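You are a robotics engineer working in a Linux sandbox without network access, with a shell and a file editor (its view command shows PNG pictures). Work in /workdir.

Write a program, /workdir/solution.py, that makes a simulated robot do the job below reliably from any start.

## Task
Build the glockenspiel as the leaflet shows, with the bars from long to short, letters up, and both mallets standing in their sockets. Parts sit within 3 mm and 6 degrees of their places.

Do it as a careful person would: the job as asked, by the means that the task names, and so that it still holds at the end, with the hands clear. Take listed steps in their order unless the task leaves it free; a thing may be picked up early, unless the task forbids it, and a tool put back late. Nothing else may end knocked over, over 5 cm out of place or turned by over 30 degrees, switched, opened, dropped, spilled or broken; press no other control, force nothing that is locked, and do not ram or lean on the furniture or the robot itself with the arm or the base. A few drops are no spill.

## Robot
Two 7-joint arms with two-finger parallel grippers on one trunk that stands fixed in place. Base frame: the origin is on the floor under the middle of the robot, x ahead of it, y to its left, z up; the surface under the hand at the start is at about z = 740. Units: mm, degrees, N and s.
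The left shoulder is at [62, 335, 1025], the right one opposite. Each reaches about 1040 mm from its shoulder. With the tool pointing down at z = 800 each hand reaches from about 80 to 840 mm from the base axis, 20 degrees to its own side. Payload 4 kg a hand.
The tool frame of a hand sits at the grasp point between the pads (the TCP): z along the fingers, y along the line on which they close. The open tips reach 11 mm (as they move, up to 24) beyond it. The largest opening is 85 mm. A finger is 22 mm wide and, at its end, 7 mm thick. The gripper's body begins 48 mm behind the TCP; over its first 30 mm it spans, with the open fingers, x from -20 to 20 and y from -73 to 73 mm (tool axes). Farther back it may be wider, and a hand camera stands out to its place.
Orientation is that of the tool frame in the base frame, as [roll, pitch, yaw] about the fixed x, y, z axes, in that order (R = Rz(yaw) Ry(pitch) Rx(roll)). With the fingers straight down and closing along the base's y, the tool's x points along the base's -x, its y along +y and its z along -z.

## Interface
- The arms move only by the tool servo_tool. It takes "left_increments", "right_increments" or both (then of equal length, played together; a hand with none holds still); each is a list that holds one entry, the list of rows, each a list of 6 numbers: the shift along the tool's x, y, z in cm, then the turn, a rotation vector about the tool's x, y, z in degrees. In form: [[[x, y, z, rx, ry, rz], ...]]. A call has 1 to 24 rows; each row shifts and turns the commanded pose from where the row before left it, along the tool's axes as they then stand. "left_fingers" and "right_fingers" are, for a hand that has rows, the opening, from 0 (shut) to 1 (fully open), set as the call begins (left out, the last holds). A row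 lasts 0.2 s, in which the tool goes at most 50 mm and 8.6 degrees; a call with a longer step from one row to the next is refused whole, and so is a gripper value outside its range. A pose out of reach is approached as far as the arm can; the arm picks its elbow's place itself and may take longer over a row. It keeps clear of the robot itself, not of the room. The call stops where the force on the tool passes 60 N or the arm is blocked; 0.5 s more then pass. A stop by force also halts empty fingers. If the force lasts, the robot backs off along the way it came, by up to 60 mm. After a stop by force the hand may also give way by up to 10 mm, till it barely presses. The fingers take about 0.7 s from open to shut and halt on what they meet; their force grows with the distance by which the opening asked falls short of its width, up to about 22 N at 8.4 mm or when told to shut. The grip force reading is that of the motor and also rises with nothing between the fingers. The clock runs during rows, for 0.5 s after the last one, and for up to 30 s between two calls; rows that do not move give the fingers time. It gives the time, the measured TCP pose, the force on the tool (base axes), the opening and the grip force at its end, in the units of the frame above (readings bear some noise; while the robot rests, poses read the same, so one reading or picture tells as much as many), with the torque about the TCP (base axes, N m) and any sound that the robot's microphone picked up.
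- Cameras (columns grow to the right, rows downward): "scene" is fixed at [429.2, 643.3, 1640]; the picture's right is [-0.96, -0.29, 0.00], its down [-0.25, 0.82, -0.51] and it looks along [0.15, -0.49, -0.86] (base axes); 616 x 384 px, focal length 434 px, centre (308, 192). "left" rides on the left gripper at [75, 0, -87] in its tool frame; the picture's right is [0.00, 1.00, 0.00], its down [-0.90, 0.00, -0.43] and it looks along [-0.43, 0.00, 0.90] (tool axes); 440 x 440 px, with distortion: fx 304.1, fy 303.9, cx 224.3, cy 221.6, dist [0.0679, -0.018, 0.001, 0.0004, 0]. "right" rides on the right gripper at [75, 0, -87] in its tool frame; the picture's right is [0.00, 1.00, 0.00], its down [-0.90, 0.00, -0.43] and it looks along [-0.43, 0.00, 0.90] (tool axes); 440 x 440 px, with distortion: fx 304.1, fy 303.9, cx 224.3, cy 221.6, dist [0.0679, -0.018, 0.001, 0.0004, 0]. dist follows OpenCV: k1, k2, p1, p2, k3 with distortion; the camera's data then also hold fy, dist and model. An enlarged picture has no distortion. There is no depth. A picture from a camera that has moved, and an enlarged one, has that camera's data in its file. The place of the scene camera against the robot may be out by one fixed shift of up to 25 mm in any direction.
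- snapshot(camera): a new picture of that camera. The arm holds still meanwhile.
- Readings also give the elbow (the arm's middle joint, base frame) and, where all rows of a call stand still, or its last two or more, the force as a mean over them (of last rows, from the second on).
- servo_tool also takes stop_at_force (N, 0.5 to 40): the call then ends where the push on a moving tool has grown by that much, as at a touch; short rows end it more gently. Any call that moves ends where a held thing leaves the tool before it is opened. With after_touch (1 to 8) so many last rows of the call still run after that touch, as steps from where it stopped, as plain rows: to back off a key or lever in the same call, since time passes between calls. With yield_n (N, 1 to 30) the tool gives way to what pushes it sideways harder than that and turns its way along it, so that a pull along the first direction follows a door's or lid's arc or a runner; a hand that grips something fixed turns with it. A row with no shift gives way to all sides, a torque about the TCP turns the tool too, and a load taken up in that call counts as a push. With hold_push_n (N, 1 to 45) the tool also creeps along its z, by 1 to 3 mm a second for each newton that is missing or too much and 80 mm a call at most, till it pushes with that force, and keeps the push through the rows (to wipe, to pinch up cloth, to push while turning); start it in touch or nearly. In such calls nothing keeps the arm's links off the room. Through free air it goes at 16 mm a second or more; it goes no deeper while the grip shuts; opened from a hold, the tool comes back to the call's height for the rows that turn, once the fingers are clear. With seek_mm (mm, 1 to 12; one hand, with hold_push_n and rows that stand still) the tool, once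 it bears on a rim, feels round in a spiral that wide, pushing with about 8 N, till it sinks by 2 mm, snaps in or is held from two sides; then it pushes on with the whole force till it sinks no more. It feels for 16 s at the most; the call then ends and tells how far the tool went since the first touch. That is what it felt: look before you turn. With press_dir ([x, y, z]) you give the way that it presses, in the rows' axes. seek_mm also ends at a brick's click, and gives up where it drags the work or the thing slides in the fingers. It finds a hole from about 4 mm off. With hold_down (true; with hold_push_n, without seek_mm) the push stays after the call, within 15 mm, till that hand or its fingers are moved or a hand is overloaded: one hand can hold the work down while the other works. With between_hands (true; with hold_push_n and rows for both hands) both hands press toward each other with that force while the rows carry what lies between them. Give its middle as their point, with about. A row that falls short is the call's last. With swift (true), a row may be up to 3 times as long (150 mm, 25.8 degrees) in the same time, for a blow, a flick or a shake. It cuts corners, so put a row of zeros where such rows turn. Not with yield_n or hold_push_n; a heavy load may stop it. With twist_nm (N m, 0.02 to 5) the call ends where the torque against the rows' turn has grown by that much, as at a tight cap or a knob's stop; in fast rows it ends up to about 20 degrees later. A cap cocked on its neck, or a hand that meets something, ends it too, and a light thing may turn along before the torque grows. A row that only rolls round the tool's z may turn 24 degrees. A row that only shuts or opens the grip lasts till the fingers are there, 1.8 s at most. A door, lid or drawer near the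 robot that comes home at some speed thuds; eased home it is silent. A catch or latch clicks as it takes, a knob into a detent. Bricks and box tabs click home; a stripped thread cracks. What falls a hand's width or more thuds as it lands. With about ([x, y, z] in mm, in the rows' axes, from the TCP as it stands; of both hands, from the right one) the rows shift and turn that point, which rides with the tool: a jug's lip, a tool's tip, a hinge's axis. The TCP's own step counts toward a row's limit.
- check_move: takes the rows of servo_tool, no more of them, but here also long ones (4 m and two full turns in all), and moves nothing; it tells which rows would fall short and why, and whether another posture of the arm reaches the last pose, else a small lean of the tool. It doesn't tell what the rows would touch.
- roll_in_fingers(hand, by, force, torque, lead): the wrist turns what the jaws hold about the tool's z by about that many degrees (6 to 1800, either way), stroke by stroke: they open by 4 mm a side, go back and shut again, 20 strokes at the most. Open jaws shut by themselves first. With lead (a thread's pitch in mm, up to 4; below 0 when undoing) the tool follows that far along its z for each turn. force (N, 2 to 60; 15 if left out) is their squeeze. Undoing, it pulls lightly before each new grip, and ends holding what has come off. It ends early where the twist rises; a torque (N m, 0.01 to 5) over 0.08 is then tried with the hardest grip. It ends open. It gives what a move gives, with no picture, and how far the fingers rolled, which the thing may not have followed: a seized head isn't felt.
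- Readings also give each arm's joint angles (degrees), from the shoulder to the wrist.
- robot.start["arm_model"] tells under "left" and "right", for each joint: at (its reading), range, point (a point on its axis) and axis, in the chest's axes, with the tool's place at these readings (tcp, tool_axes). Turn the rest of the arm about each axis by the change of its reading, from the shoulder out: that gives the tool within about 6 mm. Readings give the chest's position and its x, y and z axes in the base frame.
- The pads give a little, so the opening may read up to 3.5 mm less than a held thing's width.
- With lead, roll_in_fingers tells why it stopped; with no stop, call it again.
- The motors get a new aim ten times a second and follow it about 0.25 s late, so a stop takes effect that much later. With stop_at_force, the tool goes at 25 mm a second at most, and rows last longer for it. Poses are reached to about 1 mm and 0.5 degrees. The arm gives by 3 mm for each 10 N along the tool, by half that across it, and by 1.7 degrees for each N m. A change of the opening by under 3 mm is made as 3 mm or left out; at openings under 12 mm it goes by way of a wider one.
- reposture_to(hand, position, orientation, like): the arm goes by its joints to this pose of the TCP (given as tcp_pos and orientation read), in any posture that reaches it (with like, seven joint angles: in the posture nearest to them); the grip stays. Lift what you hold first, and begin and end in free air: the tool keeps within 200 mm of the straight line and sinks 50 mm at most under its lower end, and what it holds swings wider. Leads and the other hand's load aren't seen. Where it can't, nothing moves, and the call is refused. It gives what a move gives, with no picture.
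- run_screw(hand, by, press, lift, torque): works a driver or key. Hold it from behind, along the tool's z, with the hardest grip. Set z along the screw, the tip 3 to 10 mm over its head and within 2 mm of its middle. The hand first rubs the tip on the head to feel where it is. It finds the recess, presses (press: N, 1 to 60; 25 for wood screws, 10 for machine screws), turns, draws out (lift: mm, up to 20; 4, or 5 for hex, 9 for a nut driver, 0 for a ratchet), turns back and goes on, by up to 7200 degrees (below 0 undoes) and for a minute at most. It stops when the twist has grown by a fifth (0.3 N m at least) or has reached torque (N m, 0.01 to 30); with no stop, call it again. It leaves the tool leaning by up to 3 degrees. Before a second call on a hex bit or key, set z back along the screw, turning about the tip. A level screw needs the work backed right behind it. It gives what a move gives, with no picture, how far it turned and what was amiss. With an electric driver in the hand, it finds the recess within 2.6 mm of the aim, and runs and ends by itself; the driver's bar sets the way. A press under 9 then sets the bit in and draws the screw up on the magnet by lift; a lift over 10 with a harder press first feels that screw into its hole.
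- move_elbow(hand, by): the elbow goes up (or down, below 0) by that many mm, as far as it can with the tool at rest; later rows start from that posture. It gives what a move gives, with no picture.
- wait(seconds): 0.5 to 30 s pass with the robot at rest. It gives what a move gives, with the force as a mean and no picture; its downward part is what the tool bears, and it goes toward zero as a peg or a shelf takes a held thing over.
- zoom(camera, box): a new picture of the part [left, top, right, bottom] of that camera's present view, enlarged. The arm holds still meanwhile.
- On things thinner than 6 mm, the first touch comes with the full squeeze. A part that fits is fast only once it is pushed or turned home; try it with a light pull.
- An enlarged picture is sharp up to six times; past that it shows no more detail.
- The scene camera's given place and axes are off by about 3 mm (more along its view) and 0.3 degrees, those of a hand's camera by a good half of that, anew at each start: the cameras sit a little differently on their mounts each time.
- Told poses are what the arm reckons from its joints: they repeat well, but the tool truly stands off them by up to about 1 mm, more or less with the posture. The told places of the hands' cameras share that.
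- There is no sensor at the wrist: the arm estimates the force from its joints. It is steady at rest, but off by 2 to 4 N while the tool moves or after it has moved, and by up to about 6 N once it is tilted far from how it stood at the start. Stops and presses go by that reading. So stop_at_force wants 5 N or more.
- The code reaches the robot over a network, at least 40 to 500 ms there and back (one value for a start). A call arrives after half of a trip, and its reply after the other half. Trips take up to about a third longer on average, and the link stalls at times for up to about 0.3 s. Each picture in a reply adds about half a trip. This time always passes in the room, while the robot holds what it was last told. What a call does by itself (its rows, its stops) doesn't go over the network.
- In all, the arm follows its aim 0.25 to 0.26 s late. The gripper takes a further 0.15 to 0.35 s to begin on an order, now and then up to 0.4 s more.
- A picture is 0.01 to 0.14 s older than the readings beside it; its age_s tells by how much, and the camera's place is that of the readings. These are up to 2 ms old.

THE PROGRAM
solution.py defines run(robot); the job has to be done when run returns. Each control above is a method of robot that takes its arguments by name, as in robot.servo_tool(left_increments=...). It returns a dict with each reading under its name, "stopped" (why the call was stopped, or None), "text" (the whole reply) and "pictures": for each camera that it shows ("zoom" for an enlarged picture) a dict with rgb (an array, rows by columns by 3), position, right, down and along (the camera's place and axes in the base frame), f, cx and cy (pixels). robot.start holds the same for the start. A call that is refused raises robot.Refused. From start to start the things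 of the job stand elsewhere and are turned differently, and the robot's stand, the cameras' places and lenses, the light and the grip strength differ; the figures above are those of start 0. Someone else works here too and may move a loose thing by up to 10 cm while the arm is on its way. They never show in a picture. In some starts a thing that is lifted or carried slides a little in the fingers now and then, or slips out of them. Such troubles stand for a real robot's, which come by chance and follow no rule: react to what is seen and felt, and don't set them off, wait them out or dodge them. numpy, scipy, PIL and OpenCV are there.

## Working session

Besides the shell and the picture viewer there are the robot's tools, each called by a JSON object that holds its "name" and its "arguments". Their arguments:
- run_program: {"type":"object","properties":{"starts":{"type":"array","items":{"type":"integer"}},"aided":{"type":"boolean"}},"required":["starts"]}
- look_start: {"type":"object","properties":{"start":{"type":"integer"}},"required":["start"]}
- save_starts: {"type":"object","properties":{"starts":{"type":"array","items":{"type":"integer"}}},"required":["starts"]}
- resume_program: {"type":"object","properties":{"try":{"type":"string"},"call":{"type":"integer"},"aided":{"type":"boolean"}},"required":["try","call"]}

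Start 0 reads:
t: 0.0
left_tcp_pos: [480.2, 403.1, 1066.2]
left_orientation: [180.0, 0.0, 179.9]
left_contact_force: [0.0, 0.0, 0.0]
left_wrist_torque: [0.0, 0.0, 0.0]
left_width: 85.2
left_grip_force: 0.1
left_joint angles: [22.4, 18.9, 45.9, 84.9, -13.6, 81.8, -156.1]
left_elbow: [192.9, 283.2, 1421.0]
right_tcp_pos: [453.9, -74.5, 1054.9]
right_orientation: [-180.0, 0.0, 179.9]
right_contact_force: [0.0, 0.0, 0.0]
right_wrist_torque: [0.0, 0.0, 0.0]
right_width: 85.2
right_grip_force: 0.1
right_joint angles: [22.2, 23.3, -16.5, 76.5, 6.6, 81.1, 141.5]
right_elbow: [215.2, -273.0, 1412.0]
chest position: [-0.1, 0.0, 1024.8]
chest axes: [[1.0, -0.0004, 0.0], [0.0004, 1.0, 0.0], [0.0, 0.0, 1.0]]
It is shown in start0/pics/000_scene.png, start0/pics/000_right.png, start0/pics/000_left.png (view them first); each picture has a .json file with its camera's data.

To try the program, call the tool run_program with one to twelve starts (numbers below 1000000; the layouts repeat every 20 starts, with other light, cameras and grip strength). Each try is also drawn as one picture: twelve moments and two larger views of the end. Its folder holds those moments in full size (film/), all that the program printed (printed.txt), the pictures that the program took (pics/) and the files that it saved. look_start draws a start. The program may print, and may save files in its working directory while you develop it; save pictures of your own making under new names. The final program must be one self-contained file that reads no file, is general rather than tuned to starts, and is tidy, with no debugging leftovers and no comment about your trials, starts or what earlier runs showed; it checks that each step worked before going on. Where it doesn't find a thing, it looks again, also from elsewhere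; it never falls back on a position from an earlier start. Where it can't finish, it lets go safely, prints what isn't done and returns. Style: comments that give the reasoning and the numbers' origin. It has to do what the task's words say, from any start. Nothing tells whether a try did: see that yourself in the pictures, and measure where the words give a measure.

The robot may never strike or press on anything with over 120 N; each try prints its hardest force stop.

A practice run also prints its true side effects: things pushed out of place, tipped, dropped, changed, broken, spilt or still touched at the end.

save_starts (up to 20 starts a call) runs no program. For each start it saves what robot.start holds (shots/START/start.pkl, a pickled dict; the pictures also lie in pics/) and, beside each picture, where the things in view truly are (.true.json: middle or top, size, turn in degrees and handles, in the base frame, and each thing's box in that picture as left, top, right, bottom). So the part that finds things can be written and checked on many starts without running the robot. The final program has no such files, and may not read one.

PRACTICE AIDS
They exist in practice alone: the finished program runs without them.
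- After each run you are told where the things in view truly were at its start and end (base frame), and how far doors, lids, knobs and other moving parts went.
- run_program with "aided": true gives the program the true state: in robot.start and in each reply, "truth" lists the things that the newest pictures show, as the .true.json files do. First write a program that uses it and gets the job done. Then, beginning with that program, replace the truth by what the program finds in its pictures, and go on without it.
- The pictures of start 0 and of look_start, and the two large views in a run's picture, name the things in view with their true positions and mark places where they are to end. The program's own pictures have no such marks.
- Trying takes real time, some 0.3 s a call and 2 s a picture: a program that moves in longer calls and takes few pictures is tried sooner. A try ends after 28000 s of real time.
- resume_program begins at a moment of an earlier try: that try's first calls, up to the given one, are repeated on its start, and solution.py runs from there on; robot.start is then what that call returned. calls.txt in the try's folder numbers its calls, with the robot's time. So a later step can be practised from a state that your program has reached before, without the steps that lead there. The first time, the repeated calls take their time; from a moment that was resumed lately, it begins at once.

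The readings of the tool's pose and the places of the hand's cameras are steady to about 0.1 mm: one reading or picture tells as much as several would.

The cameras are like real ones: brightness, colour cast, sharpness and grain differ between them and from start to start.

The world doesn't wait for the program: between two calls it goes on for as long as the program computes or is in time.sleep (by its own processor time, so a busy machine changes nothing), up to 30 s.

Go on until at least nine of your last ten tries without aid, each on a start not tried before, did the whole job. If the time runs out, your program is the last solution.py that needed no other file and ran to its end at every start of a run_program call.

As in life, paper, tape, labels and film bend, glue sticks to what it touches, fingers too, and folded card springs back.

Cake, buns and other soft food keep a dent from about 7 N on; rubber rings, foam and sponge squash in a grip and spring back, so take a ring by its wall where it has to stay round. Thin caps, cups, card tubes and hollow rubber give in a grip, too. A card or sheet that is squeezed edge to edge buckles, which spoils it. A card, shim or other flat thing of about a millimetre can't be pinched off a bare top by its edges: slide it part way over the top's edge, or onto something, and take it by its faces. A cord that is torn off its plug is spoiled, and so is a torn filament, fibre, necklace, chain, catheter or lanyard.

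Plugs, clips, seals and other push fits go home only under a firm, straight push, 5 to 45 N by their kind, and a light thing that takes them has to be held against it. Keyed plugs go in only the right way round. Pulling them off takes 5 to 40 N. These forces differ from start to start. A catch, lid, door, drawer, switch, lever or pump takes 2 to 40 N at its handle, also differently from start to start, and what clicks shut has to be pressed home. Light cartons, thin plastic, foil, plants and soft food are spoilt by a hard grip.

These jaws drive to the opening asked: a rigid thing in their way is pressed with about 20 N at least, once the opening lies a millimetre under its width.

```bash
cd /workdir; ls -laR . | head -50; cat start0/pics/*.json; nproc; python3 -c "import cv2, numpy, scipy; print(cv2.__version__, numpy.__version__, scipy.__version__)"
```

```text
.:
total 16
drwxr-xr-x  4 agent agent 4096 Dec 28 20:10 .
drwxr-xr-x 22 root  root  4096 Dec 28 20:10 ..
drwxr-xr-x  2 agent agent 4096 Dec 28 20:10 pics
drwxr-xr-x  3 agent agent 4096 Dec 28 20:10 start0

./pics:
total 8
drwxr-xr-x 2 agent agent 4096 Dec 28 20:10 .
drwxr-xr-x 4 agent agent 4096 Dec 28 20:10 ..

./start0:
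total 12
drwxr-xr-x 3 agent agent 4096 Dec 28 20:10 .
drwxr-xr-x 4 agent agent 4096 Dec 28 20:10 ..
drwxr-xr-x 2 agent agent 4096 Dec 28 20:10 pics

./start0/pics:
total 920
drwxr-xr-x 2 agent agent   4096 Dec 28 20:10 .
drwxr-xr-x 3 agent agent   4096 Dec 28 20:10 ..
-rw-r--r-- 1 agent agent    271 Jan  1  1970 000_left.json
-rw-r--r-- 1 agent agent 260303 Jan  1  1970 000_left.png
-rw-r--r-- 1 agent agent    271 Jan  1  1970 000_right.json
-rw-r--r-- 1 agent agent 245950 Jan  1  1970 000_right.png
-rw-r--r-- 1 agent agent    197 Jan  1  1970 000_scene.json
-rw-r--r-- 1 agent agent 408401 Jan  1  1970 000_scene.png
{"position": [405.1, 403.3, 1152.6], "right": [0.0031, 1.0, -0.0002], "down": [0.9028, -0.0026, 0.4302], "along": [0.4302, -0.0015, -0.9028], "f": 304.1, "cx": 224.3, "cy": 221.6, "fy": 303.9, "dist": [0.0679, -0.018, 0.001, 0.0004, 0], "model": "radial", "age_s": 0.022}{"position": [378.6, -73.2, 1142.9], "right": [0.0025, 1.0, -0.0002], "down": [0.9029, -0.0022, 0.4299], "along": [0.4299, -0.0012, -0.9029], "f": 304.1, "cx": 224.3, "cy": 221.6, "fy": 303.9, "dist": [0.0679, -0.018, 0.001, 0.0004, 0], "model": "radial", "age_s": 0.042}{"position": [429.2, 643.3, 1640.0], "right": [-0.9572, -0.2894, 0.0], "down": [-0.2488, 0.8228, -0.5109], "along": [0.1479, -0.4891, -0.8596], "f": 434.0, "cx": 308.0, "cy": 192.0, "age_s": 0.054}2
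4.12.0 2.3.5 1.16.1
```

View /workdir/start0/pics/000_scene.png

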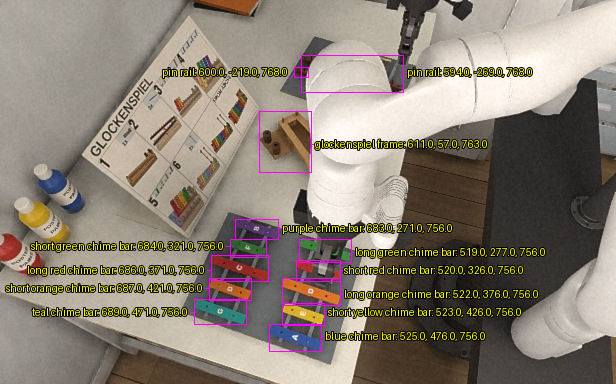

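View /workdir/start0/pics/000_right.png

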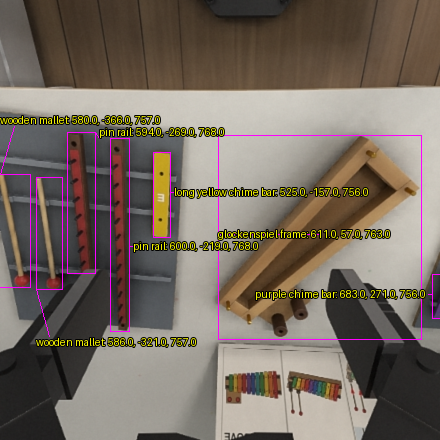

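View /workdir/start0/pics/000_left.png

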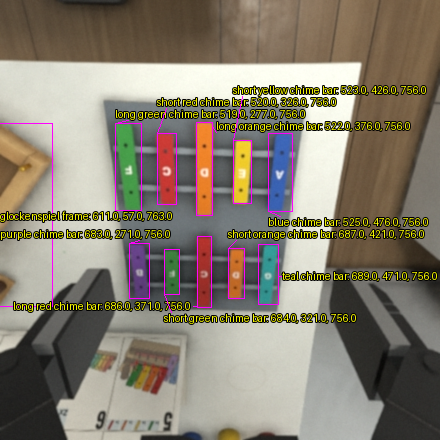

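{"name": "save_starts", "arguments": {"starts": [0,1,2,3,4,5,6,7,8,9,10,11,12,13,14,15,16,17,18,19]}}

```text
shots/0: start.pkl, pics/000_scene.true.json, pics/000_right.true.json, pics/000_left.true.json
shots/1: start.pkl, pics/000_scene.true.json, pics/000_right.true.json, pics/000_left.true.json
shots/2: start.pkl, pics/000_scene.true.json, pics/000_right.true.json, pics/000_left.true.json
shots/3: start.pkl, pics/000_scene.true.json, pics/000_right.true.json, pics/000_left.true.json
shots/4: start.pkl, pics/000_scene.true.json, pics/000_right.true.json, pics/000_left.true.json
shots/5: start.pkl, pics/000_scene.true.json, pics/000_right.true.json, pics/000_left.true.json
shots/6: start.pkl, pics/000_scene.true.json, pics/000_right.true.json, pics/000_left.true.json
shots/7: start.pkl, pics/000_scene.true.json, pics/000_right.true.json, pics/000_left.true.json
shots/8: start.pkl, pics/000_scene.true.json, pics/000_right.true.json, pics/000_left.true.json
shots/9: start.pkl, pics/000_scene.true.json, pics/000_right.true.json, pics/000_left.true.json
shots/10: start.pkl, pics/000_scene.true.json, pics/000_right.true.json, pics/000_left.true.json
shots/11: start.pkl, pics/000_scene.true.json, pics/000_right.true.json, pics/000_left.true.json
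shots/12: start.pkl, pics/000_scene.true.json, pics/000_right.true.json, pics/000_left.true.json
shots/13: start.pkl, pics/000_scene.true.json, pics/000_right.true.json, pics/000_left.true.json
shots/14: start.pkl, pics/000_scene.true.json, pics/000_right.true.json, pics/000_left.true.json
shots/15: start.pkl, pics/000_scene.true.json, pics/000_right.true.json, pics/000_left.true.json
shots/16: start.pkl, pics/000_scene.true.json, pics/000_right.true.json, pics/000_left.true.json
shots/17: start.pkl, pics/000_scene.true.json, pics/000_right.true.json, pics/000_left.true.json
shots/18: start.pkl, pics/000_scene.true.json, pics/000_right.true.json, pics/000_left.true.json
shots/19: start.pkl, pics/000_scene.true.json, pics/000_right.true.json, pics/000_left.true.json
```

{"name": "look_start", "arguments": {"start": 1}}

```text
t: 0.0
left_tcp_pos: [464.0, 282.7, 1085.2]
left_orientation: [-180.0, 0.0, -180.0]
left_contact_force: [0.0, 0.0, 0.0]
left_wrist_torque: [0.0, 0.0, 0.0]
left_width: 85.2
left_grip_force: 0.0
left_joint angles: [-29.5, 19.7, -51.4, 83.0, 15.3, 84.5, 158.3]
left_elbow: [175.1, 403.9, 1422.9]
right_tcp_pos: [441.5, -129.8, 1069.0]
right_orientation: [-180.0, 0.0, 179.9]
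right_contact_force: [0.0, 0.0, 0.0]
right_wrist_torque: [0.0, 0.0, 0.0]
right_width: 85.2
right_grip_force: 0.2
right_joint angles: [0.4, 21.0, -39.8, 81.4, 13.4, 82.3, 139.8]
right_elbow: [207.0, -336.0, 1418.9]
chest position: [0.2, -0.1, 1024.6]
chest axes: [[1.0, 0.0, 0.0], [0.0, 1.0, 0.0], [0.0, 0.0, 1.0]]
pictures: runs/002_start1/pics/000_scene.png, runs/002_start1/pics/000_right.png, runs/002_start1/pics/000_left.png
```

```bash
cd /workdir; cat shots/0/pics/000_*.true.json; python3 -c "
import pickle
s=pickle.load(open('shots/0/start.pkl','rb'))
for k,v in s.items():
    if k!='pictures': print(k,':',v)
for k,v in s['pictures'].items(): print(k,{a:(b if a!='rgb' else b.shape) for a,b in v.items()})
"; ls shots/0/pics
```

```text
{"time_s": 0.0, "things": [{"name": "glockenspiel frame", "centre": [611.0, 57.0, 763.0], "size": [306.0, 143.0, 47.0], "yaw": -40.0, "tilt": 0, "foot_top_z": [740.0, 787.0], "box": [-1, 123, 52, 306]}, {"name": "pin rail", "centre": [600.0, -219.0, 768.0], "size": [306.0, 14.0, 29.0], "yaw": -7.0, "tilt": 0, "foot_top_z": [754.0, 783.0]}, {"name": "pin rail", "centre": [594.0, -269.0, 768.0], "size": [306.0, 14.0, 29.0], "yaw": -7.0, "tilt": 0, "foot_top_z": [754.0, 783.0]}, {"name": "long red chime bar", "centre": [686.0, 371.0, 756.0], "size": [20.0, 130.0, 4.0], "yaw": -92.0, "tilt": 0, "foot_top_z": [754.0, 758.0], "box": [197, 236, 211, 307]}, {"name": "long orange chime bar", "centre": [522.0, 376.0, 756.0], "size": [20.0, 125.0, 4.0], "yaw": -92.0, "tilt": 0, "foot_top_z": [754.0, 758.0], "box": [196, 122, 212, 215]}, {"name": "long yellow chime bar", "centre": [525.0, -157.0, 756.0], "size": [20.0, 120.0, 4.0], "yaw": -97.0, "tilt": 0, "foot_top_z": [754.0, 758.0]}, {"name": "long green chime bar", "centre": [519.0, 277.0, 756.0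], "size": [20.0, 115.0, 4.0], "yaw": -92.0, "tilt": 0, "foot_top_z": [754.0, 758.0], "box": [115, 123, 141, 210]}, {"name": "teal chime bar", "centre": [689.0, 471.0, 756.0], "size": [20.0, 110.0, 4.0], "yaw": -92.0, "tilt": 0, "foot_top_z": [754.0, 758.0], "box": [258, 244, 278, 304]}, {"name": "blue chime bar", "centre": [525.0, 476.0, 756.0], "size": [20.0, 105.0, 4.0], "yaw": -92.0, "tilt": 0, "foot_top_z": [754.0, 758.0], "box": [268, 133, 292, 211]}, {"name": "purple chime bar", "centre": [683.0, 271.0, 756.0], "size": [20.0, 100.0, 4.0], "yaw": -92.0, "tilt": 0, "foot_top_z": [754.0, 758.0], "box": [129, 243, 149, 298]}, {"name": "short red chime bar", "centre": [520.0, 326.0, 756.0], "size": [20.0, 95.0, 4.0], "yaw": -92.0, "tilt": 0, "foot_top_z": [754.0, 758.0], "box": [157, 133, 176, 204]}, {"name": "short orange chime bar", "centre": [687.0, 421.0, 756.0], "size": [20.0, 90.0, 4.0], "yaw": -92.0, "tilt": 0, "foot_top_z": [754.0, 758.0], "box": [228, 248, 244, 298]}, {"name": "short yellow chime bar", "centre": [523.0, 426.0, 756.0], "size": [20.0, 85.0, 4.0], "yaw": -92.0, "tilt": 0, "foot_top_z": [754.0, 758.0], "box": [233, 140, 251, 203]}, {"name": "short green chime bar", "centre": [684.0, 321.0, 756.0], "size": [20.0, 80.0, 4.0], "yaw": -92.0, "tilt": 0, "foot_top_z": [754.0, 758.0], "box": [164, 249, 179, 294]}, {"name": "wooden mallet", "centre": [586.0, -321.0, 757.0], "size": [19.0, 19.0, 175.0], "yaw": -97.0, "tilt": 90, "foot_top_z": [746.0, 768.0]}, {"name": "wooden mallet", "centre": [580.0, -366.0, 757.0], "size": [19.0, 19.0, 175.0], "yaw": -97.0, "tilt": 90, "foot_top_z": [746.0, 768.0]}]}{"time_s": 0.0, "things": [{"name": "glockenspiel frame", "centre": [611.0, 57.0, 763.0], "size": [306.0, 143.0, 47.0], "yaw": -40.0, "tilt": 0, "foot_top_z":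 [740.0, 787.0], "box": [218, 135, 421, 339]}, {"name": "pin rail", "centre": [600.0, -219.0, 768.0], "size": [306.0, 14.0, 29.0], "yaw": -7.0, "tilt": 0, "foot_top_z": [754.0, 783.0], "box": [110, 138, 129, 331]}, {"name": "pin rail", "centre": [594.0, -269.0, 768.0], "size": [306.0, 14.0, 29.0], "yaw": -7.0, "tilt": 0, "foot_top_z": [754.0, 783.0], "box": [67, 132, 95, 273]}, {"name": "long red chime bar", "centre": [686.0, 371.0, 756.0], "size": [20.0, 130.0, 4.0], "yaw": -92.0, "tilt": 0, "foot_top_z": [754.0, 758.0]}, {"name": "long orange chime bar", "centre": [522.0, 376.0, 756.0], "size": [20.0, 125.0, 4.0], "yaw": -92.0, "tilt": 0, "foot_top_z": [754.0, 758.0]}, {"name": "long yellow chime bar", "centre": [525.0, -157.0, 756.0], "size": [20.0, 120.0, 4.0], "yaw": -97.0, "tilt": 0, "foot_top_z": [754.0, 758.0], "box": [153, 152, 170, 237]}, {"name": "long green chime bar", "centre": [519.0, 277.0, 756.0], "size": [20.0, 115.0, 4.0], "yaw": -92.0, "tilt": 0, "foot_top_z": [754.0, 758.0]}, {"name": "teal chime bar", "centre": [689.0, 471.0, 756.0], "size": [20.0, 110.0, 4.0], "yaw": -92.0, "tilt": 0, "foot_top_z": [754.0, 758.0]}, {"name": "blue chime bar", "centre": [525.0, 476.0, 756.0], "size": [20.0, 105.0, 4.0], "yaw": -92.0, "tilt": 0, "foot_top_z": [754.0, 758.0]}, {"name": "purple chime bar", "centre": [683.0, 271.0, 756.0], "size": [20.0, 100.0, 4.0], "yaw": -92.0, "tilt": 0, "foot_top_z": [754.0, 758.0], "box": [432, 274, 450, 318]}, {"name": "short red chime bar", "centre": [520.0, 326.0, 756.0], "size": [20.0, 95.0, 4.0], "yaw": -92.0, "tilt": 0, "foot_top_z": [754.0, 758.0]}, {"name": "short orange chime bar", "centre": [687.0, 421.0, 756.0], "size": [20.0, 90.0, 4.0], "yaw": -92.0, "tilt": 0, "foot_top_z": [754.0, 758.0]}, {"name": "short yellow chime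 bar", "centre": [523.0, 426.0, 756.0], "size": [20.0, 85.0, 4.0], "yaw": -92.0, "tilt": 0, "foot_top_z": [754.0, 758.0]}, {"name": "short green chime bar", "centre": [684.0, 321.0, 756.0], "size": [20.0, 80.0, 4.0], "yaw": -92.0, "tilt": 0, "foot_top_z": [754.0, 758.0]}, {"name": "wooden mallet", "centre": [586.0, -321.0, 757.0], "size": [19.0, 19.0, 175.0], "yaw": -97.0, "tilt": 90, "foot_top_z": [746.0, 768.0], "box": [36, 177, 62, 289]}, {"name": "wooden mallet", "centre": [580.0, -366.0, 757.0], "size": [19.0, 19.0, 175.0], "yaw": -97.0, "tilt": 90, "foot_top_z": [746.0, 768.0], "box": [-1, 174, 30, 287]}]}{"time_s": 0.0, "things": [{"name": "glockenspiel frame", "centre": [611.0, 57.0, 763.0], "size": [306.0, 143.0, 47.0], "yaw": -40.0, "tilt": 0, "foot_top_z": [740.0, 787.0], "box": [259, 111, 311, 172]}, {"name": "pin rail", "centre": [600.0, -219.0, 768.0], "size": [306.0, 14.0, 29.0], "yaw": -7.0, "tilt": 0, "foot_top_z": [754.0, 783.0], "box": [294, 67, 308, 77]}, {"name": "pin rail", "centre": [594.0, -269.0, 768.0], "size": [306.0, 14.0, 29.0], "yaw": -7.0, "tilt": 0, "foot_top_z": [754.0, 783.0], "box": [301, 55, 403, 92]}, {"name": "long red chime bar", "centre": [686.0, 371.0, 756.0], "size": [20.0, 130.0, 4.0], "yaw": -92.0, "tilt": 0, "foot_top_z": [754.0, 758.0], "box": [211, 255, 268, 281]}, {"name": "long orange chime bar", "centre": [522.0, 376.0, 756.0], "size": [20.0, 125.0, 4.0], "yaw": -92.0, "tilt": 0, "foot_top_z": [754.0, 758.0], "box": [282, 278, 340, 305]}, {"name": "long yellow chime bar", "centre": [525.0, -157.0, 756.0], "size": [20.0, 120.0, 4.0], "yaw": -97.0, "tilt": 0, "foot_top_z": [754.0, 758.0]}, {"name": "long green chime bar", "centre": [519.0, 277.0, 756.0], "size": [20.0, 115.0, 4.0], "yaw": -92.0, "tilt": 0, "foot_top_z": [754.0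, 758.0], "box": [299, 239, 351, 262]}, {"name": "teal chime bar", "centre": [689.0, 471.0, 756.0], "size": [20.0, 110.0, 4.0], "yaw": -92.0, "tilt": 0, "foot_top_z": [754.0, 758.0], "box": [194, 299, 246, 324]}, {"name": "blue chime bar", "centre": [525.0, 476.0, 756.0], "size": [20.0, 105.0, 4.0], "yaw": -92.0, "tilt": 0, "foot_top_z": [754.0, 758.0], "box": [269, 324, 321, 351]}, {"name": "purple chime bar", "centre": [683.0, 271.0, 756.0], "size": [20.0, 100.0, 4.0], "yaw": -92.0, "tilt": 0, "foot_top_z": [754.0, 758.0], "box": [235, 219, 278, 239]}, {"name": "short red chime bar", "centre": [520.0, 326.0, 756.0], "size": [20.0, 95.0, 4.0], "yaw": -92.0, "tilt": 0, "foot_top_z": [754.0, 758.0], "box": [296, 260, 340, 281]}, {"name": "short orange chime bar", "centre": [687.0, 421.0, 756.0], "size": [20.0, 90.0, 4.0], "yaw": -92.0, "tilt": 0, "foot_top_z": [754.0, 758.0], "box": [209, 278, 251, 300]}, {"name": "short yellow chime bar", "centre": [523.0, 426.0, 756.0], "size": [20.0, 85.0, 4.0], "yaw": -92.0, "tilt": 0, "foot_top_z": [754.0, 758.0], "box": [282, 303, 324, 325]}, {"name": "short green chime bar", "centre": [684.0, 321.0, 756.0], "size": [20.0, 80.0, 4.0], "yaw": -92.0, "tilt": 0, "foot_top_z": [754.0, 758.0], "box": [230, 239, 266, 257]}, {"name": "wooden mallet", "centre": [586.0, -321.0, 757.0], "size": [19.0, 19.0, 175.0], "yaw": -97.0, "tilt": 90, "foot_top_z": [746.0, 768.0]}, {"name": "wooden mallet", "centre": [580.0, -366.0, 757.0], "size": [19.0, 19.0, 175.0], "yaw": -97.0, "tilt": 90, "foot_top_z": [746.0, 768.0]}]}stopped : None
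text : t: 0.0
left_tcp_pos: [480.2, 403.1, 1066.2]
left_orientation: [180.0, 0.0, 179.9]
left_contact_force: [0.0, 0.0, 0.0]
left_wrist_torque: [0.0, 0.0, 0.0]
left_width: 85.2
left_grip_force: 0.1
left_joint angles: [22.4, 18.9, 45.9, 84.9, -13.6, 81.8, -156.1]
left_elbow: [192.9, 283.2, 1421.0]
right_tcp_pos: [453.9, -74.5, 1054.9]
right_orientation: [-180.0, 0.0, 179.9]
right_contact_force: [0.0, 0.0, 0.0]
right_wrist_torque: [0.0, 0.0, 0.0]
right_width: 85.2
right_grip_force: 0.1
right_joint angles: [22.2, 23.3, -16.5, 76.5, 6.6, 81.1, 141.5]
right_elbow: [215.2, -273.0, 1412.0]
chest position: [-0.1, 0.0, 1024.8]
chest axes: [[1.0, -0.0004, 0.0], [0.0004, 1.0, 0.0], [0.0, 0.0, 1.0]]
t : 0.0
left_tcp_pos : [480.2, 403.1, 1066.2]
left_orientation : [180.0, 0.0, 179.9]
left_contact_force : [0.0, 0.0, 0.0]
left_wrist_torque : [0.0, 0.0, 0.0]
left_width : 85.2
left_grip_force : 0.1
left_joint angles : [22.4, 18.9, 45.9, 84.9, -13.6, 81.8, -156.1]
left_elbow : [192.9, 283.2, 1421.0]
right_tcp_pos : [453.9, -74.5, 1054.9]
right_orientation : [-180.0, 0.0, 179.9]
right_contact_force : [0.0, 0.0, 0.0]
right_wrist_torque : [0.0, 0.0, 0.0]
right_width : 85.2
right_grip_force : 0.1
right_joint angles : [22.2, 23.3, -16.5, 76.5, 6.6, 81.1, 141.5]
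right_elbow : [215.2, -273.0, 1412.0]
chest position : [-0.1, 0.0, 1024.8]
chest axes : [[1.0, -0.0004, 0.0], [0.0004, 1.0, 0.0], [0.0, 0.0, 1.0]]
arm_model : {'left': {'at': [22.38, 18.88, 45.86, 84.95, -13.56, 81.84, -156.08], 'range': [[-175.0, 175.0], [-126.0, 126.0], [-175.0, 175.0], [2.0, 145.0], [-175.0, 175.0], [-117.0, 117.0], [-175.0, 175.0]], 'point': [[60.0, 330.0, -128.4], [62.0, 335.0, 0.0], [127.4, 314.9, 199.1], [192.7, 283.3, 396.6], [383.7, 360.9, 365.7], [479.7, 403.2, 350.8], [479.9, 403.1, 183.3]], 'axis': [[0.0, 0.0, -1.0], [0.3807, 0.9247, 0.0], [0.2992, -0.1232, 0.9462], [-0.3627, 0.9025, 0.2322], [0.9055, 0.4002, -0.1412], [-0.4042, 0.9147, 0.0001], [0.0007, 0.0005, -1.0]], 'slides': [False, False, False, False, False, False, False], 'tcp': [480.0, 403.2, 41.3], 'tool_axes': [[-1.0, 0.0013, -0.0007], [0.0013, 1.0, 0.0005], [0.0007, 0.0005, -1.0]]}, 'right': {'at': [22.23, 23.3, -16.53, 76.45, 6.55, 81.13, 141.46], 'range': [[-175.0, 175.0], [-126.0, 126.0], [-175.0, 175.0], [2.0, 145.0], [-175.0, 175.0], [-117.0, 117.0], [-175.0, 175.0]], 'point': [[60.0, -330.0, -128.4], [62.0, -335.0, 0.0], [141.5, -309.4, 193.2], [214.7, -272.9, 387.2], [372.0, -139.7, 355.9], [453.8, -74.4, 339.6], [453.9, -74.2, 172.2]], 'axis': [[0.0, 0.0, 1.0], [-0.3784, 0.9257, 0.0], [-0.3662, -0.1497, -0.9184], [-0.6046, 0.7886, 0.1125], [-0.7735, -0.6149, 0.1535], [-0.6223, 0.7828, -0.0002], [-0.0007, -0.0002, 1.0]], 'slides': [False, False, False, False, False, False, False], 'tcp': [453.9, -74.2, 30.1], 'tool_axes': [[-1.0, 0.0009, -0.0007], [0.0009, 1.0, 0.0002], [0.0007, 0.0002, -1.0]]}}
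scene {'position': array([ 429.2,  643.3, 1640. ]), 'right': array([-0.9572, -0.2894,  0.    ]), 'down': array([-0.2488,  0.8228, -0.5109]), 'along': array([ 0.1479, -0.4891, -0.8596]), 'f': 434.0, 'cx': 308.0, 'cy': 192.0, 'age_s': 0.054, 'rgb': (384, 616, 3)}
right {'position': array([ 378.6,  -73.2, 1142.9]), 'right': array([ 2.5e-03,  1.0e+00, -2.0e-04]), 'down': array([ 0.9029, -0.0022,  0.4299]), 'along': array([ 0.4299, -0.0012, -0.9029]), 'f': 304.1, 'cx': 224.3, 'cy': 221.6, 'fy': 303.9, 'dist': array([ 0.0679, -0.018 ,  0.001 ,  0.0004,  0.    ]), 'model': 'radial', 'age_s': 0.042, 'rgb': (440, 440, 3)}
left {'position': array([ 405.1,  403.3, 1152.6]), 'right': array([ 3.1e-03,  1.0e+00, -2.0e-04]), 'down': array([ 0.9028, -0.0026,  0.4302]), 'along': array([ 0.4302, -0.0015, -0.9028]), 'f': 304.1, 'cx': 224.3, 'cy': 221.6, 'fy': 303.9, 'dist': array([ 0.0679, -0.018 ,  0.001 ,  0.0004,  0.    ]), 'model': 'radial', 'age_s': 0.022, 'rgb': (440, 440, 3)}
000_left.json
000_left.png
000_left.true.json
000_right.json
000_right.png
000_right.true.json
000_scene.json
000_scene.png
000_scene.true.json
```

View /workdir/runs/002_start1/pics/000_scene.png

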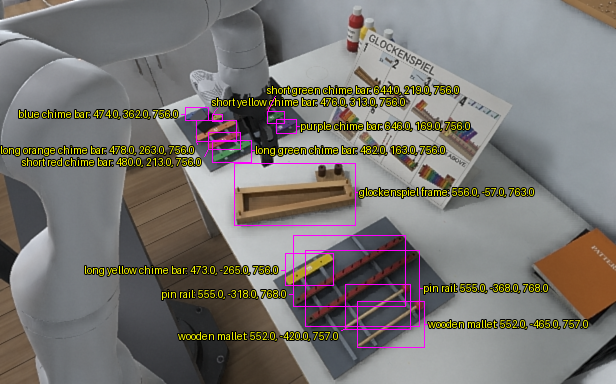

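```bash
cd /workdir; mkdir -p tmp; cat > tmp/mont.py <<'E'
import pickle, numpy as np, cv2, json
for g in range(5):
    rows=[]
    for i in range(g*4,g*4+4):
        s=pickle.load(open(f'shots/{i}/start.pkl','rb'))
        p=s['pictures']
        sc=np.zeros((440,616,3),np.uint8); r=p['scene']['rgb']; sc[:r.shape[0],:r.shape[1]]=r[:440,:616]
        row=np.hstack([sc,p['right']['rgb'],p['left']['rgb']])
        cv2.putText(row,str(i),(5,430),0,1,(255,255,0),2)
        rows.append(row)
    cv2.imwrite(f'tmp/m{g}.png',np.vstack(rows)[:,:,::-1])
for i in range(20):
    s=pickle.load(open(f'shots/{i}/start.pkl','rb'))
    t=json.load(open(f'shots/{i}/pics/000_scene.true.json'))['things']
    print(i,s['left_tcp_pos'],s['right_tcp_pos'],s['pictures']['scene']['position'],s['pictures']['scene']['rgb'].shape, s['pictures']['scene']['f'], s['pictures']['left']['f'],s['pictures']['right']['f'])
    for x in t: print('   ',x['name'],x['centre'],x['size'],x['yaw'],x['tilt'],x['foot_top_z'])
E
python3 tmp/mont.py > tmp/lay.txt; head -70 tmp/lay.txt; grep -v "^   " tmp/lay.txt; grep frame tmp/lay.txt
```

```text
0 [480.2, 403.1, 1066.2] [453.9, -74.5, 1054.9] [ 429.2  643.3 1640. ] (384, 616, 3) 434.0 304.1 304.1
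    glockenspiel frame [611.0, 57.0, 763.0] [306.0, 143.0, 47.0] -40.0 0 [740.0, 787.0]
    pin rail [600.0, -219.0, 768.0] [306.0, 14.0, 29.0] -7.0 0 [754.0, 783.0]
    pin rail [594.0, -269.0, 768.0] [306.0, 14.0, 29.0] -7.0 0 [754.0, 783.0]
    long red chime bar [686.0, 371.0, 756.0] [20.0, 130.0, 4.0] -92.0 0 [754.0, 758.0]
    long orange chime bar [522.0, 376.0, 756.0] [20.0, 125.0, 4.0] -92.0 0 [754.0, 758.0]
    long yellow chime bar [525.0, -157.0, 756.0] [20.0, 120.0, 4.0] -97.0 0 [754.0, 758.0]
    long green chime bar [519.0, 277.0, 756.0] [20.0, 115.0, 4.0] -92.0 0 [754.0, 758.0]
    teal chime bar [689.0, 471.0, 756.0] [20.0, 110.0, 4.0] -92.0 0 [754.0, 758.0]
    blue chime bar [525.0, 476.0, 756.0] [20.0, 105.0, 4.0] -92.0 0 [754.0, 758.0]
    purple chime bar [683.0, 271.0, 756.0] [20.0, 100.0, 4.0] -92.0 0 [754.0, 758.0]
    short red chime bar [520.0, 326.0, 756.0] [20.0, 95.0, 4.0] -92.0 0 [754.0, 758.0]
    short orange chime bar [687.0, 421.0, 756.0] [20.0, 90.0, 4.0] -92.0 0 [754.0, 758.0]
    short yellow chime bar [523.0, 426.0, 756.0] [20.0, 85.0, 4.0] -92.0 0 [754.0, 758.0]
    short green chime bar [684.0, 321.0, 756.0] [20.0, 80.0, 4.0] -92.0 0 [754.0, 758.0]
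    wooden mallet [586.0, -321.0, 757.0] [19.0, 19.0, 175.0] -97.0 90 [746.0, 768.0]
    wooden mallet [580.0, -366.0, 757.0] [19.0, 19.0, 175.0] -97.0 90 [746.0, 768.0]
1 [464.0, 282.7, 1085.2] [441.5, -129.8, 1069.0] [ 260.  -619.8 1597.6] (384, 616, 3) 402.0 304.1 304.1
    glockenspiel frame [556.0, -57.0, 763.0] [306.0, 143.0, 47.0] -24.0 0 [740.0, 787.0]
    pin rail [555.0, -318.0, 768.0] [306.0, 14.0, 29.0] 0.0 0 [754.0, 783.0]
    pin rail [555.0, -368.0, 768.0] [306.0, 14.0, 29.0] 0.0 0 [754.0, 783.0]
    long red chime bar [642.0, 269.0, 756.0] [20.0, 130.0, 4.0] -88.0 0 [754.0, 758.0]
    long orange chime bar [478.0, 263.0, 756.0] [20.0, 125.0, 4.0] -88.0 0 [754.0, 758.0]
    long yellow chime bar [473.0, -265.0, 756.0] [20.0, 120.0, 4.0] -90.0 0 [754.0, 758.0]
    long green chime bar [482.0, 163.0, 756.0] [20.0, 115.0, 4.0] -88.0 0 [754.0, 758.0]
    teal chime bar [637.0, 369.0, 756.0] [20.0, 110.0, 4.0] -88.0 0 [754.0, 758.0]
    blue chime bar [474.0, 362.0, 756.0] [20.0, 105.0, 4.0] -88.0 0 [754.0, 758.0]
    purple chime bar [646.0, 169.0, 756.0] [20.0, 100.0, 4.0] -88.0 0 [754.0, 758.0]
    short red chime bar [480.0, 213.0, 756.0] [20.0, 95.0, 4.0] -88.0 0 [754.0, 758.0]
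    short orange chime bar [639.0, 319.0, 756.0] [20.0, 90.0, 4.0] -88.0 0 [754.0, 758.0]
    short yellow chime bar [476.0, 313.0, 756.0] [20.0, 85.0, 4.0] -88.0 0 [754.0, 758.0]
    short green chime bar [644.0, 219.0, 756.0] [20.0, 80.0, 4.0] -88.0 0 [754.0, 758.0]
    wooden mallet [552.0, -420.0, 757.0] [19.0, 19.0, 175.0] -90.0 90 [746.0, 768.0]
    wooden mallet [552.0, -465.0, 757.0] [19.0, 19.0, 175.0] -90.0 90 [746.0, 768.0]
2 [458.1, 292.2, 1027.1] [528.4, -127.4, 1019.0] [ -39.1 1091.4 2080.4] (384, 616, 3) 527.5 304.1 304.1
    glockenspiel frame [544.0, 2.0, 763.0] [306.0, 143.0, 47.0] 103.0 0 [740.0, 787.0]
    pin rail [513.0, -277.0, 768.0] [306.0, 14.0, 29.0] 8.0 0 [754.0, 783.0]
    pin rail [544.0, -319.0, 768.0] [306.0, 14.0, 29.0] 2.0 0 [754.0, 783.0]
    long red chime bar [637.0, 315.0, 756.0] [20.0, 130.0, 4.0] -90.0 0 [754.0, 758.0]
    long orange chime bar [473.0, 315.0, 756.0] [20.0, 125.0, 4.0] -90.0 0 [754.0, 758.0]
    long yellow chime bar [458.0, -219.0, 756.0] [20.0, 120.0, 4.0] -88.0 0 [754.0, 758.0]
    long green chime bar [473.0, 215.0, 756.0] [20.0, 115.0, 4.0] -90.0 0 [754.0, 758.0]
    teal chime bar [637.0, 415.0, 756.0] [20.0, 110.0, 4.0] -90.0 0 [754.0, 758.0]
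    blue chime bar [473.0, 415.0, 756.0] [20.0, 105.0, 4.0] -90.0 0 [754.0, 758.0]
    purple chime bar [637.0, 215.0, 756.0] [20.0, 100.0, 4.0] -90.0 0 [754.0, 758.0]
    short red chime bar [473.0, 265.0, 756.0] [20.0, 95.0, 4.0] -90.0 0 [754.0, 758.0]
    short orange chime bar [637.0, 365.0, 756.0] [20.0, 90.0, 4.0] -90.0 0 [754.0, 758.0]
    short yellow chime bar [473.0, 365.0, 756.0] [20.0, 85.0, 4.0] -90.0 0 [754.0, 758.0]
    short green chime bar [637.0, 265.0, 756.0] [20.0, 80.0, 4.0] -90.0 0 [754.0, 758.0]
    wooden mallet [544.0, -371.0, 757.0] [19.0, 19.0, 175.0] -88.0 90 [746.0, 768.0]
    wooden mallet [545.0, -416.0, 757.0] [19.0, 19.0, 175.0] -88.0 90 [746.0, 768.0]
3 [457.0, 351.9, 1019.6] [374.3, -34.5, 1078.1] [ 287.5  -82.  1829.6] (384, 616, 3) 394.5 304.1 304.1
    glockenspiel frame [555.0, 53.0, 763.0] [306.0, 143.0, 47.0] 90.0 0 [740.0, 787.0]
    pin rail [505.0, -218.0, 768.0] [306.0, 14.0, 29.0] 0.0 0 [754.0, 783.0]
    pin rail [505.0, -268.0, 768.0] [306.0, 14.0, 29.0] 0.0 0 [754.0, 783.0]
    long red chime bar [587.0, 362.0, 756.0] [20.0, 130.0, 4.0] -91.0 0 [754.0, 758.0]
    long orange chime bar [423.0, 364.0, 756.0] [20.0, 125.0, 4.0] -91.0 0 [754.0, 758.0]
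    long yellow chime bar [423.0, -165.0, 756.0] [20.0, 120.0, 4.0] -90.0 0 [754.0, 758.0]
    long green chime bar [422.0, 264.0, 756.0] [20.0, 115.0, 4.0] -91.0 0 [754.0, 758.0]
    teal chime bar [589.0, 462.0, 756.0] [20.0, 110.0, 4.0] -91.0 0 [754.0, 758.0]
    blue chime bar [425.0, 464.0, 756.0] [20.0, 105.0, 4.0] -91.0 0 [754.0, 758.0]
    purple chime bar [586.0, 262.0, 756.0] [20.0, 100.0, 4.0] -91.0 0 [754.0, 758.0]
    short red chime bar [423.0, 314.0, 756.0] [20.0, 95.0, 4.0] -91.0 0 [754.0, 758.0]
    short orange chime bar [588.0, 412.0, 756.0] [20.0, 90.0, 4.0] -91.0 0 [754.0, 758.0]
    short yellow chime bar [424.0, 414.0, 756.0] [20.0, 85.0, 4.0] -91.0 0 [754.0, 758.0]
    short green chime bar [587.0, 312.0, 756.0] [20.0, 80.0, 4.0] -91.0 0 [754.0, 758.0]
    wooden mallet [502.0, -321.0, 757.0] [19.0, 19.0, 175.0] -90.0 90 [746.0, 768.0]
    wooden mallet [502.0, -366.0, 757.0] [19.0, 19.0, 175.0] -90.0 90 [746.0, 768.0]
4 [425.0, 174.8, 1075.3] [516.1, -170.3, 1026.8] [ 446.   729.7 1423.6] (384, 616, 3) 421.2 304.1 304.1
    glockenspiel frame [607.0, -65.0, 763.0] [306.0, 143.0, 47.0] 4.0 0 [740.0, 787.0]
0 [480.2, 403.1, 1066.2] [453.9, -74.5, 1054.9] [ 429.2  643.3 1640. ] (384, 616, 3) 434.0 304.1 304.1
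1 [464.0, 282.7, 1085.2] [441.5, -129.8, 1069.0] [ 260.  -619.8 1597.6] (384, 616, 3) 402.0 304.1 304.1
2 [458.1, 292.2, 1027.1] [528.4, -127.4, 1019.0] [ -39.1 1091.4 2080.4] (384, 616, 3) 527.5 304.1 304.1
3 [457.0, 351.9, 1019.6] [374.3, -34.5, 1078.1] [ 287.5  -82.  1829.6] (384, 616, 3) 394.5 304.1 304.1
4 [425.0, 174.8, 1075.3] [516.1, -170.3, 1026.8] [ 446.   729.7 1423.6] (384, 616, 3) 421.2 304.1 304.1
5 [476.6, 408.5, 1088.1] [450.5, -90.8, 1057.3] [ 238.8 1118.5 1591.7] (384, 616, 3) 527.5 304.1 304.1
6 [473.9, 456.5, 1063.9] [375.0, -27.7, 1091.7] [ 197.6 -513.3 1599.3] (384, 616, 3) 394.4 304.1 304.1
7 [453.5, 298.6, 1084.0] [439.8, -134.3, 1060.8] [-281.   716.6 1611. ] (384, 616, 3) 527.5 304.1 304.1
8 [519.6, 544.3, 1016.4] [375.9, 9.5, 1067.2] [ 115.4  842.  1359.2] (384, 616, 3) 453.0 304.1 304.1
9 [565.7, 325.1, 987.4] [517.7, -165.6, 1007.8] [ -20.9  739.2 1083.7] (384, 616, 3) 527.5 304.1 304.1
10 [457.3, 293.5, 1020.0] [435.8, -145.3, 1085.9] [  57.4  461.5 1581. ] (384, 616, 3) 455.1 304.1 304.1
11 [473.9, 424.6, 1051.2] [453.1, -75.7, 1026.4] [ 128.1  648.8 1558.3] (384, 616, 3) 459.3 304.1 304.1
12 [477.8, 259.2, 1022.7] [509.2, -189.4, 1008.2] [ 146.9  766.3 1892.7] (384, 616, 3) 527.5 304.1 304.1
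13 [478.4, 258.2, 1022.0] [445.5, -113.0, 1048.9] [   8.1  781.8 1068.4] (384, 616, 3) 503.6 304.1 304.1
14 [454.4, 298.0, 1087.9] [507.0, -195.7, 988.0] [ 194.4  902.4 1683.2] (384, 616, 3) 527.5 304.1 304.1
15 [518.1, 353.2, 1029.2] [443.1, -122.7, 1037.6] [ 373.8  782.6 1406.3] (384, 616, 3) 483.0 304.1 304.1
16 [475.0, 264.0, 1031.1] [450.0, -96.8, 1093.3] [ -64.3  350.8 1553.5] (384, 616, 3) 527.5 304.1 304.1
17 [491.3, 408.1, 1039.8] [376.7, -6.8, 1042.3] [-155.2  777.1 1785.6] (384, 616, 3) 527.5 304.1 304.1
18 [492.9, 229.4, 1023.0] [534.2, -99.3, 989.0] [-397.3  872.3 1229.3] (384, 616, 3) 527.5 304.1 304.1
19 [420.5, 186.7, 1079.7] [496.5, -221.6, 1028.7] [ 240.3  660.8 1374.9] (384, 616, 3) 489.5 304.1 304.1
    glockenspiel frame [611.0, 57.0, 763.0] [306.0, 143.0, 47.0] -40.0 0 [740.0, 787.0]
    glockenspiel frame [556.0, -57.0, 763.0] [306.0, 143.0, 47.0] -24.0 0 [740.0, 787.0]
    glockenspiel frame [544.0, 2.0, 763.0] [306.0, 143.0, 47.0] 103.0 0 [740.0, 787.0]
    glockenspiel frame [555.0, 53.0, 763.0] [306.0, 143.0, 47.0] 90.0 0 [740.0, 787.0]
    glockenspiel frame [607.0, -65.0, 763.0] [306.0, 143.0, 47.0] 4.0 0 [740.0, 787.0]
    glockenspiel frame [504.0, 58.0, 763.0] [306.0, 143.0, 47.0] 55.0 0 [740.0, 787.0]
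    glockenspiel frame [494.0, 103.0, 763.0] [306.0, 143.0, 47.0] 14.0 0 [740.0, 787.0]
    glockenspiel frame [504.0, -47.0, 763.0] [306.0, 143.0, 47.0] -36.0 0 [740.0, 787.0]
    glockenspiel frame [457.0, 106.0, 763.0] [306.0, 143.0, 47.0] 77.0 0 [740.0, 787.0]
    glockenspiel frame [394.0, -107.0, 763.0] [306.0, 143.0, 47.0] 179.0 0 [740.0, 787.0]
    glockenspiel frame [499.0, -63.0, 763.0] [306.0, 143.0, 47.0] 96.0 0 [740.0, 787.0]
    glockenspiel frame [437.0, 47.0, 763.0] [306.0, 143.0, 47.0] 120.0 0 [740.0, 787.0]
    glockenspiel frame [501.0, -58.0, 763.0] [306.0, 143.0, 47.0] -2.0 0 [740.0, 787.0]
    glockenspiel frame [374.0, -63.0, 763.0] [306.0, 143.0, 47.0] -121.0 0 [740.0, 787.0]
    glockenspiel frame [633.0, -32.0, 763.0] [306.0, 143.0, 47.0] -169.0 0 [740.0, 787.0]
    glockenspiel frame [572.0, -10.0, 763.0] [306.0, 143.0, 47.0] -180.0 0 [740.0, 787.0]
    glockenspiel frame [523.0, -27.0, 763.0] [306.0, 143.0, 47.0] -154.0 0 [740.0, 787.0]
    glockenspiel frame [485.0, 106.0, 763.0] [306.0, 143.0, 47.0] 1.0 0 [740.0, 787.0]
    glockenspiel frame [453.0, -61.0, 763.0] [306.0, 143.0, 47.0] -180.0 0 [740.0, 787.0]
    glockenspiel frame [575.0, -79.0, 763.0] [306.0, 143.0, 47.0] 151.0 0 [740.0, 787.0]
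```

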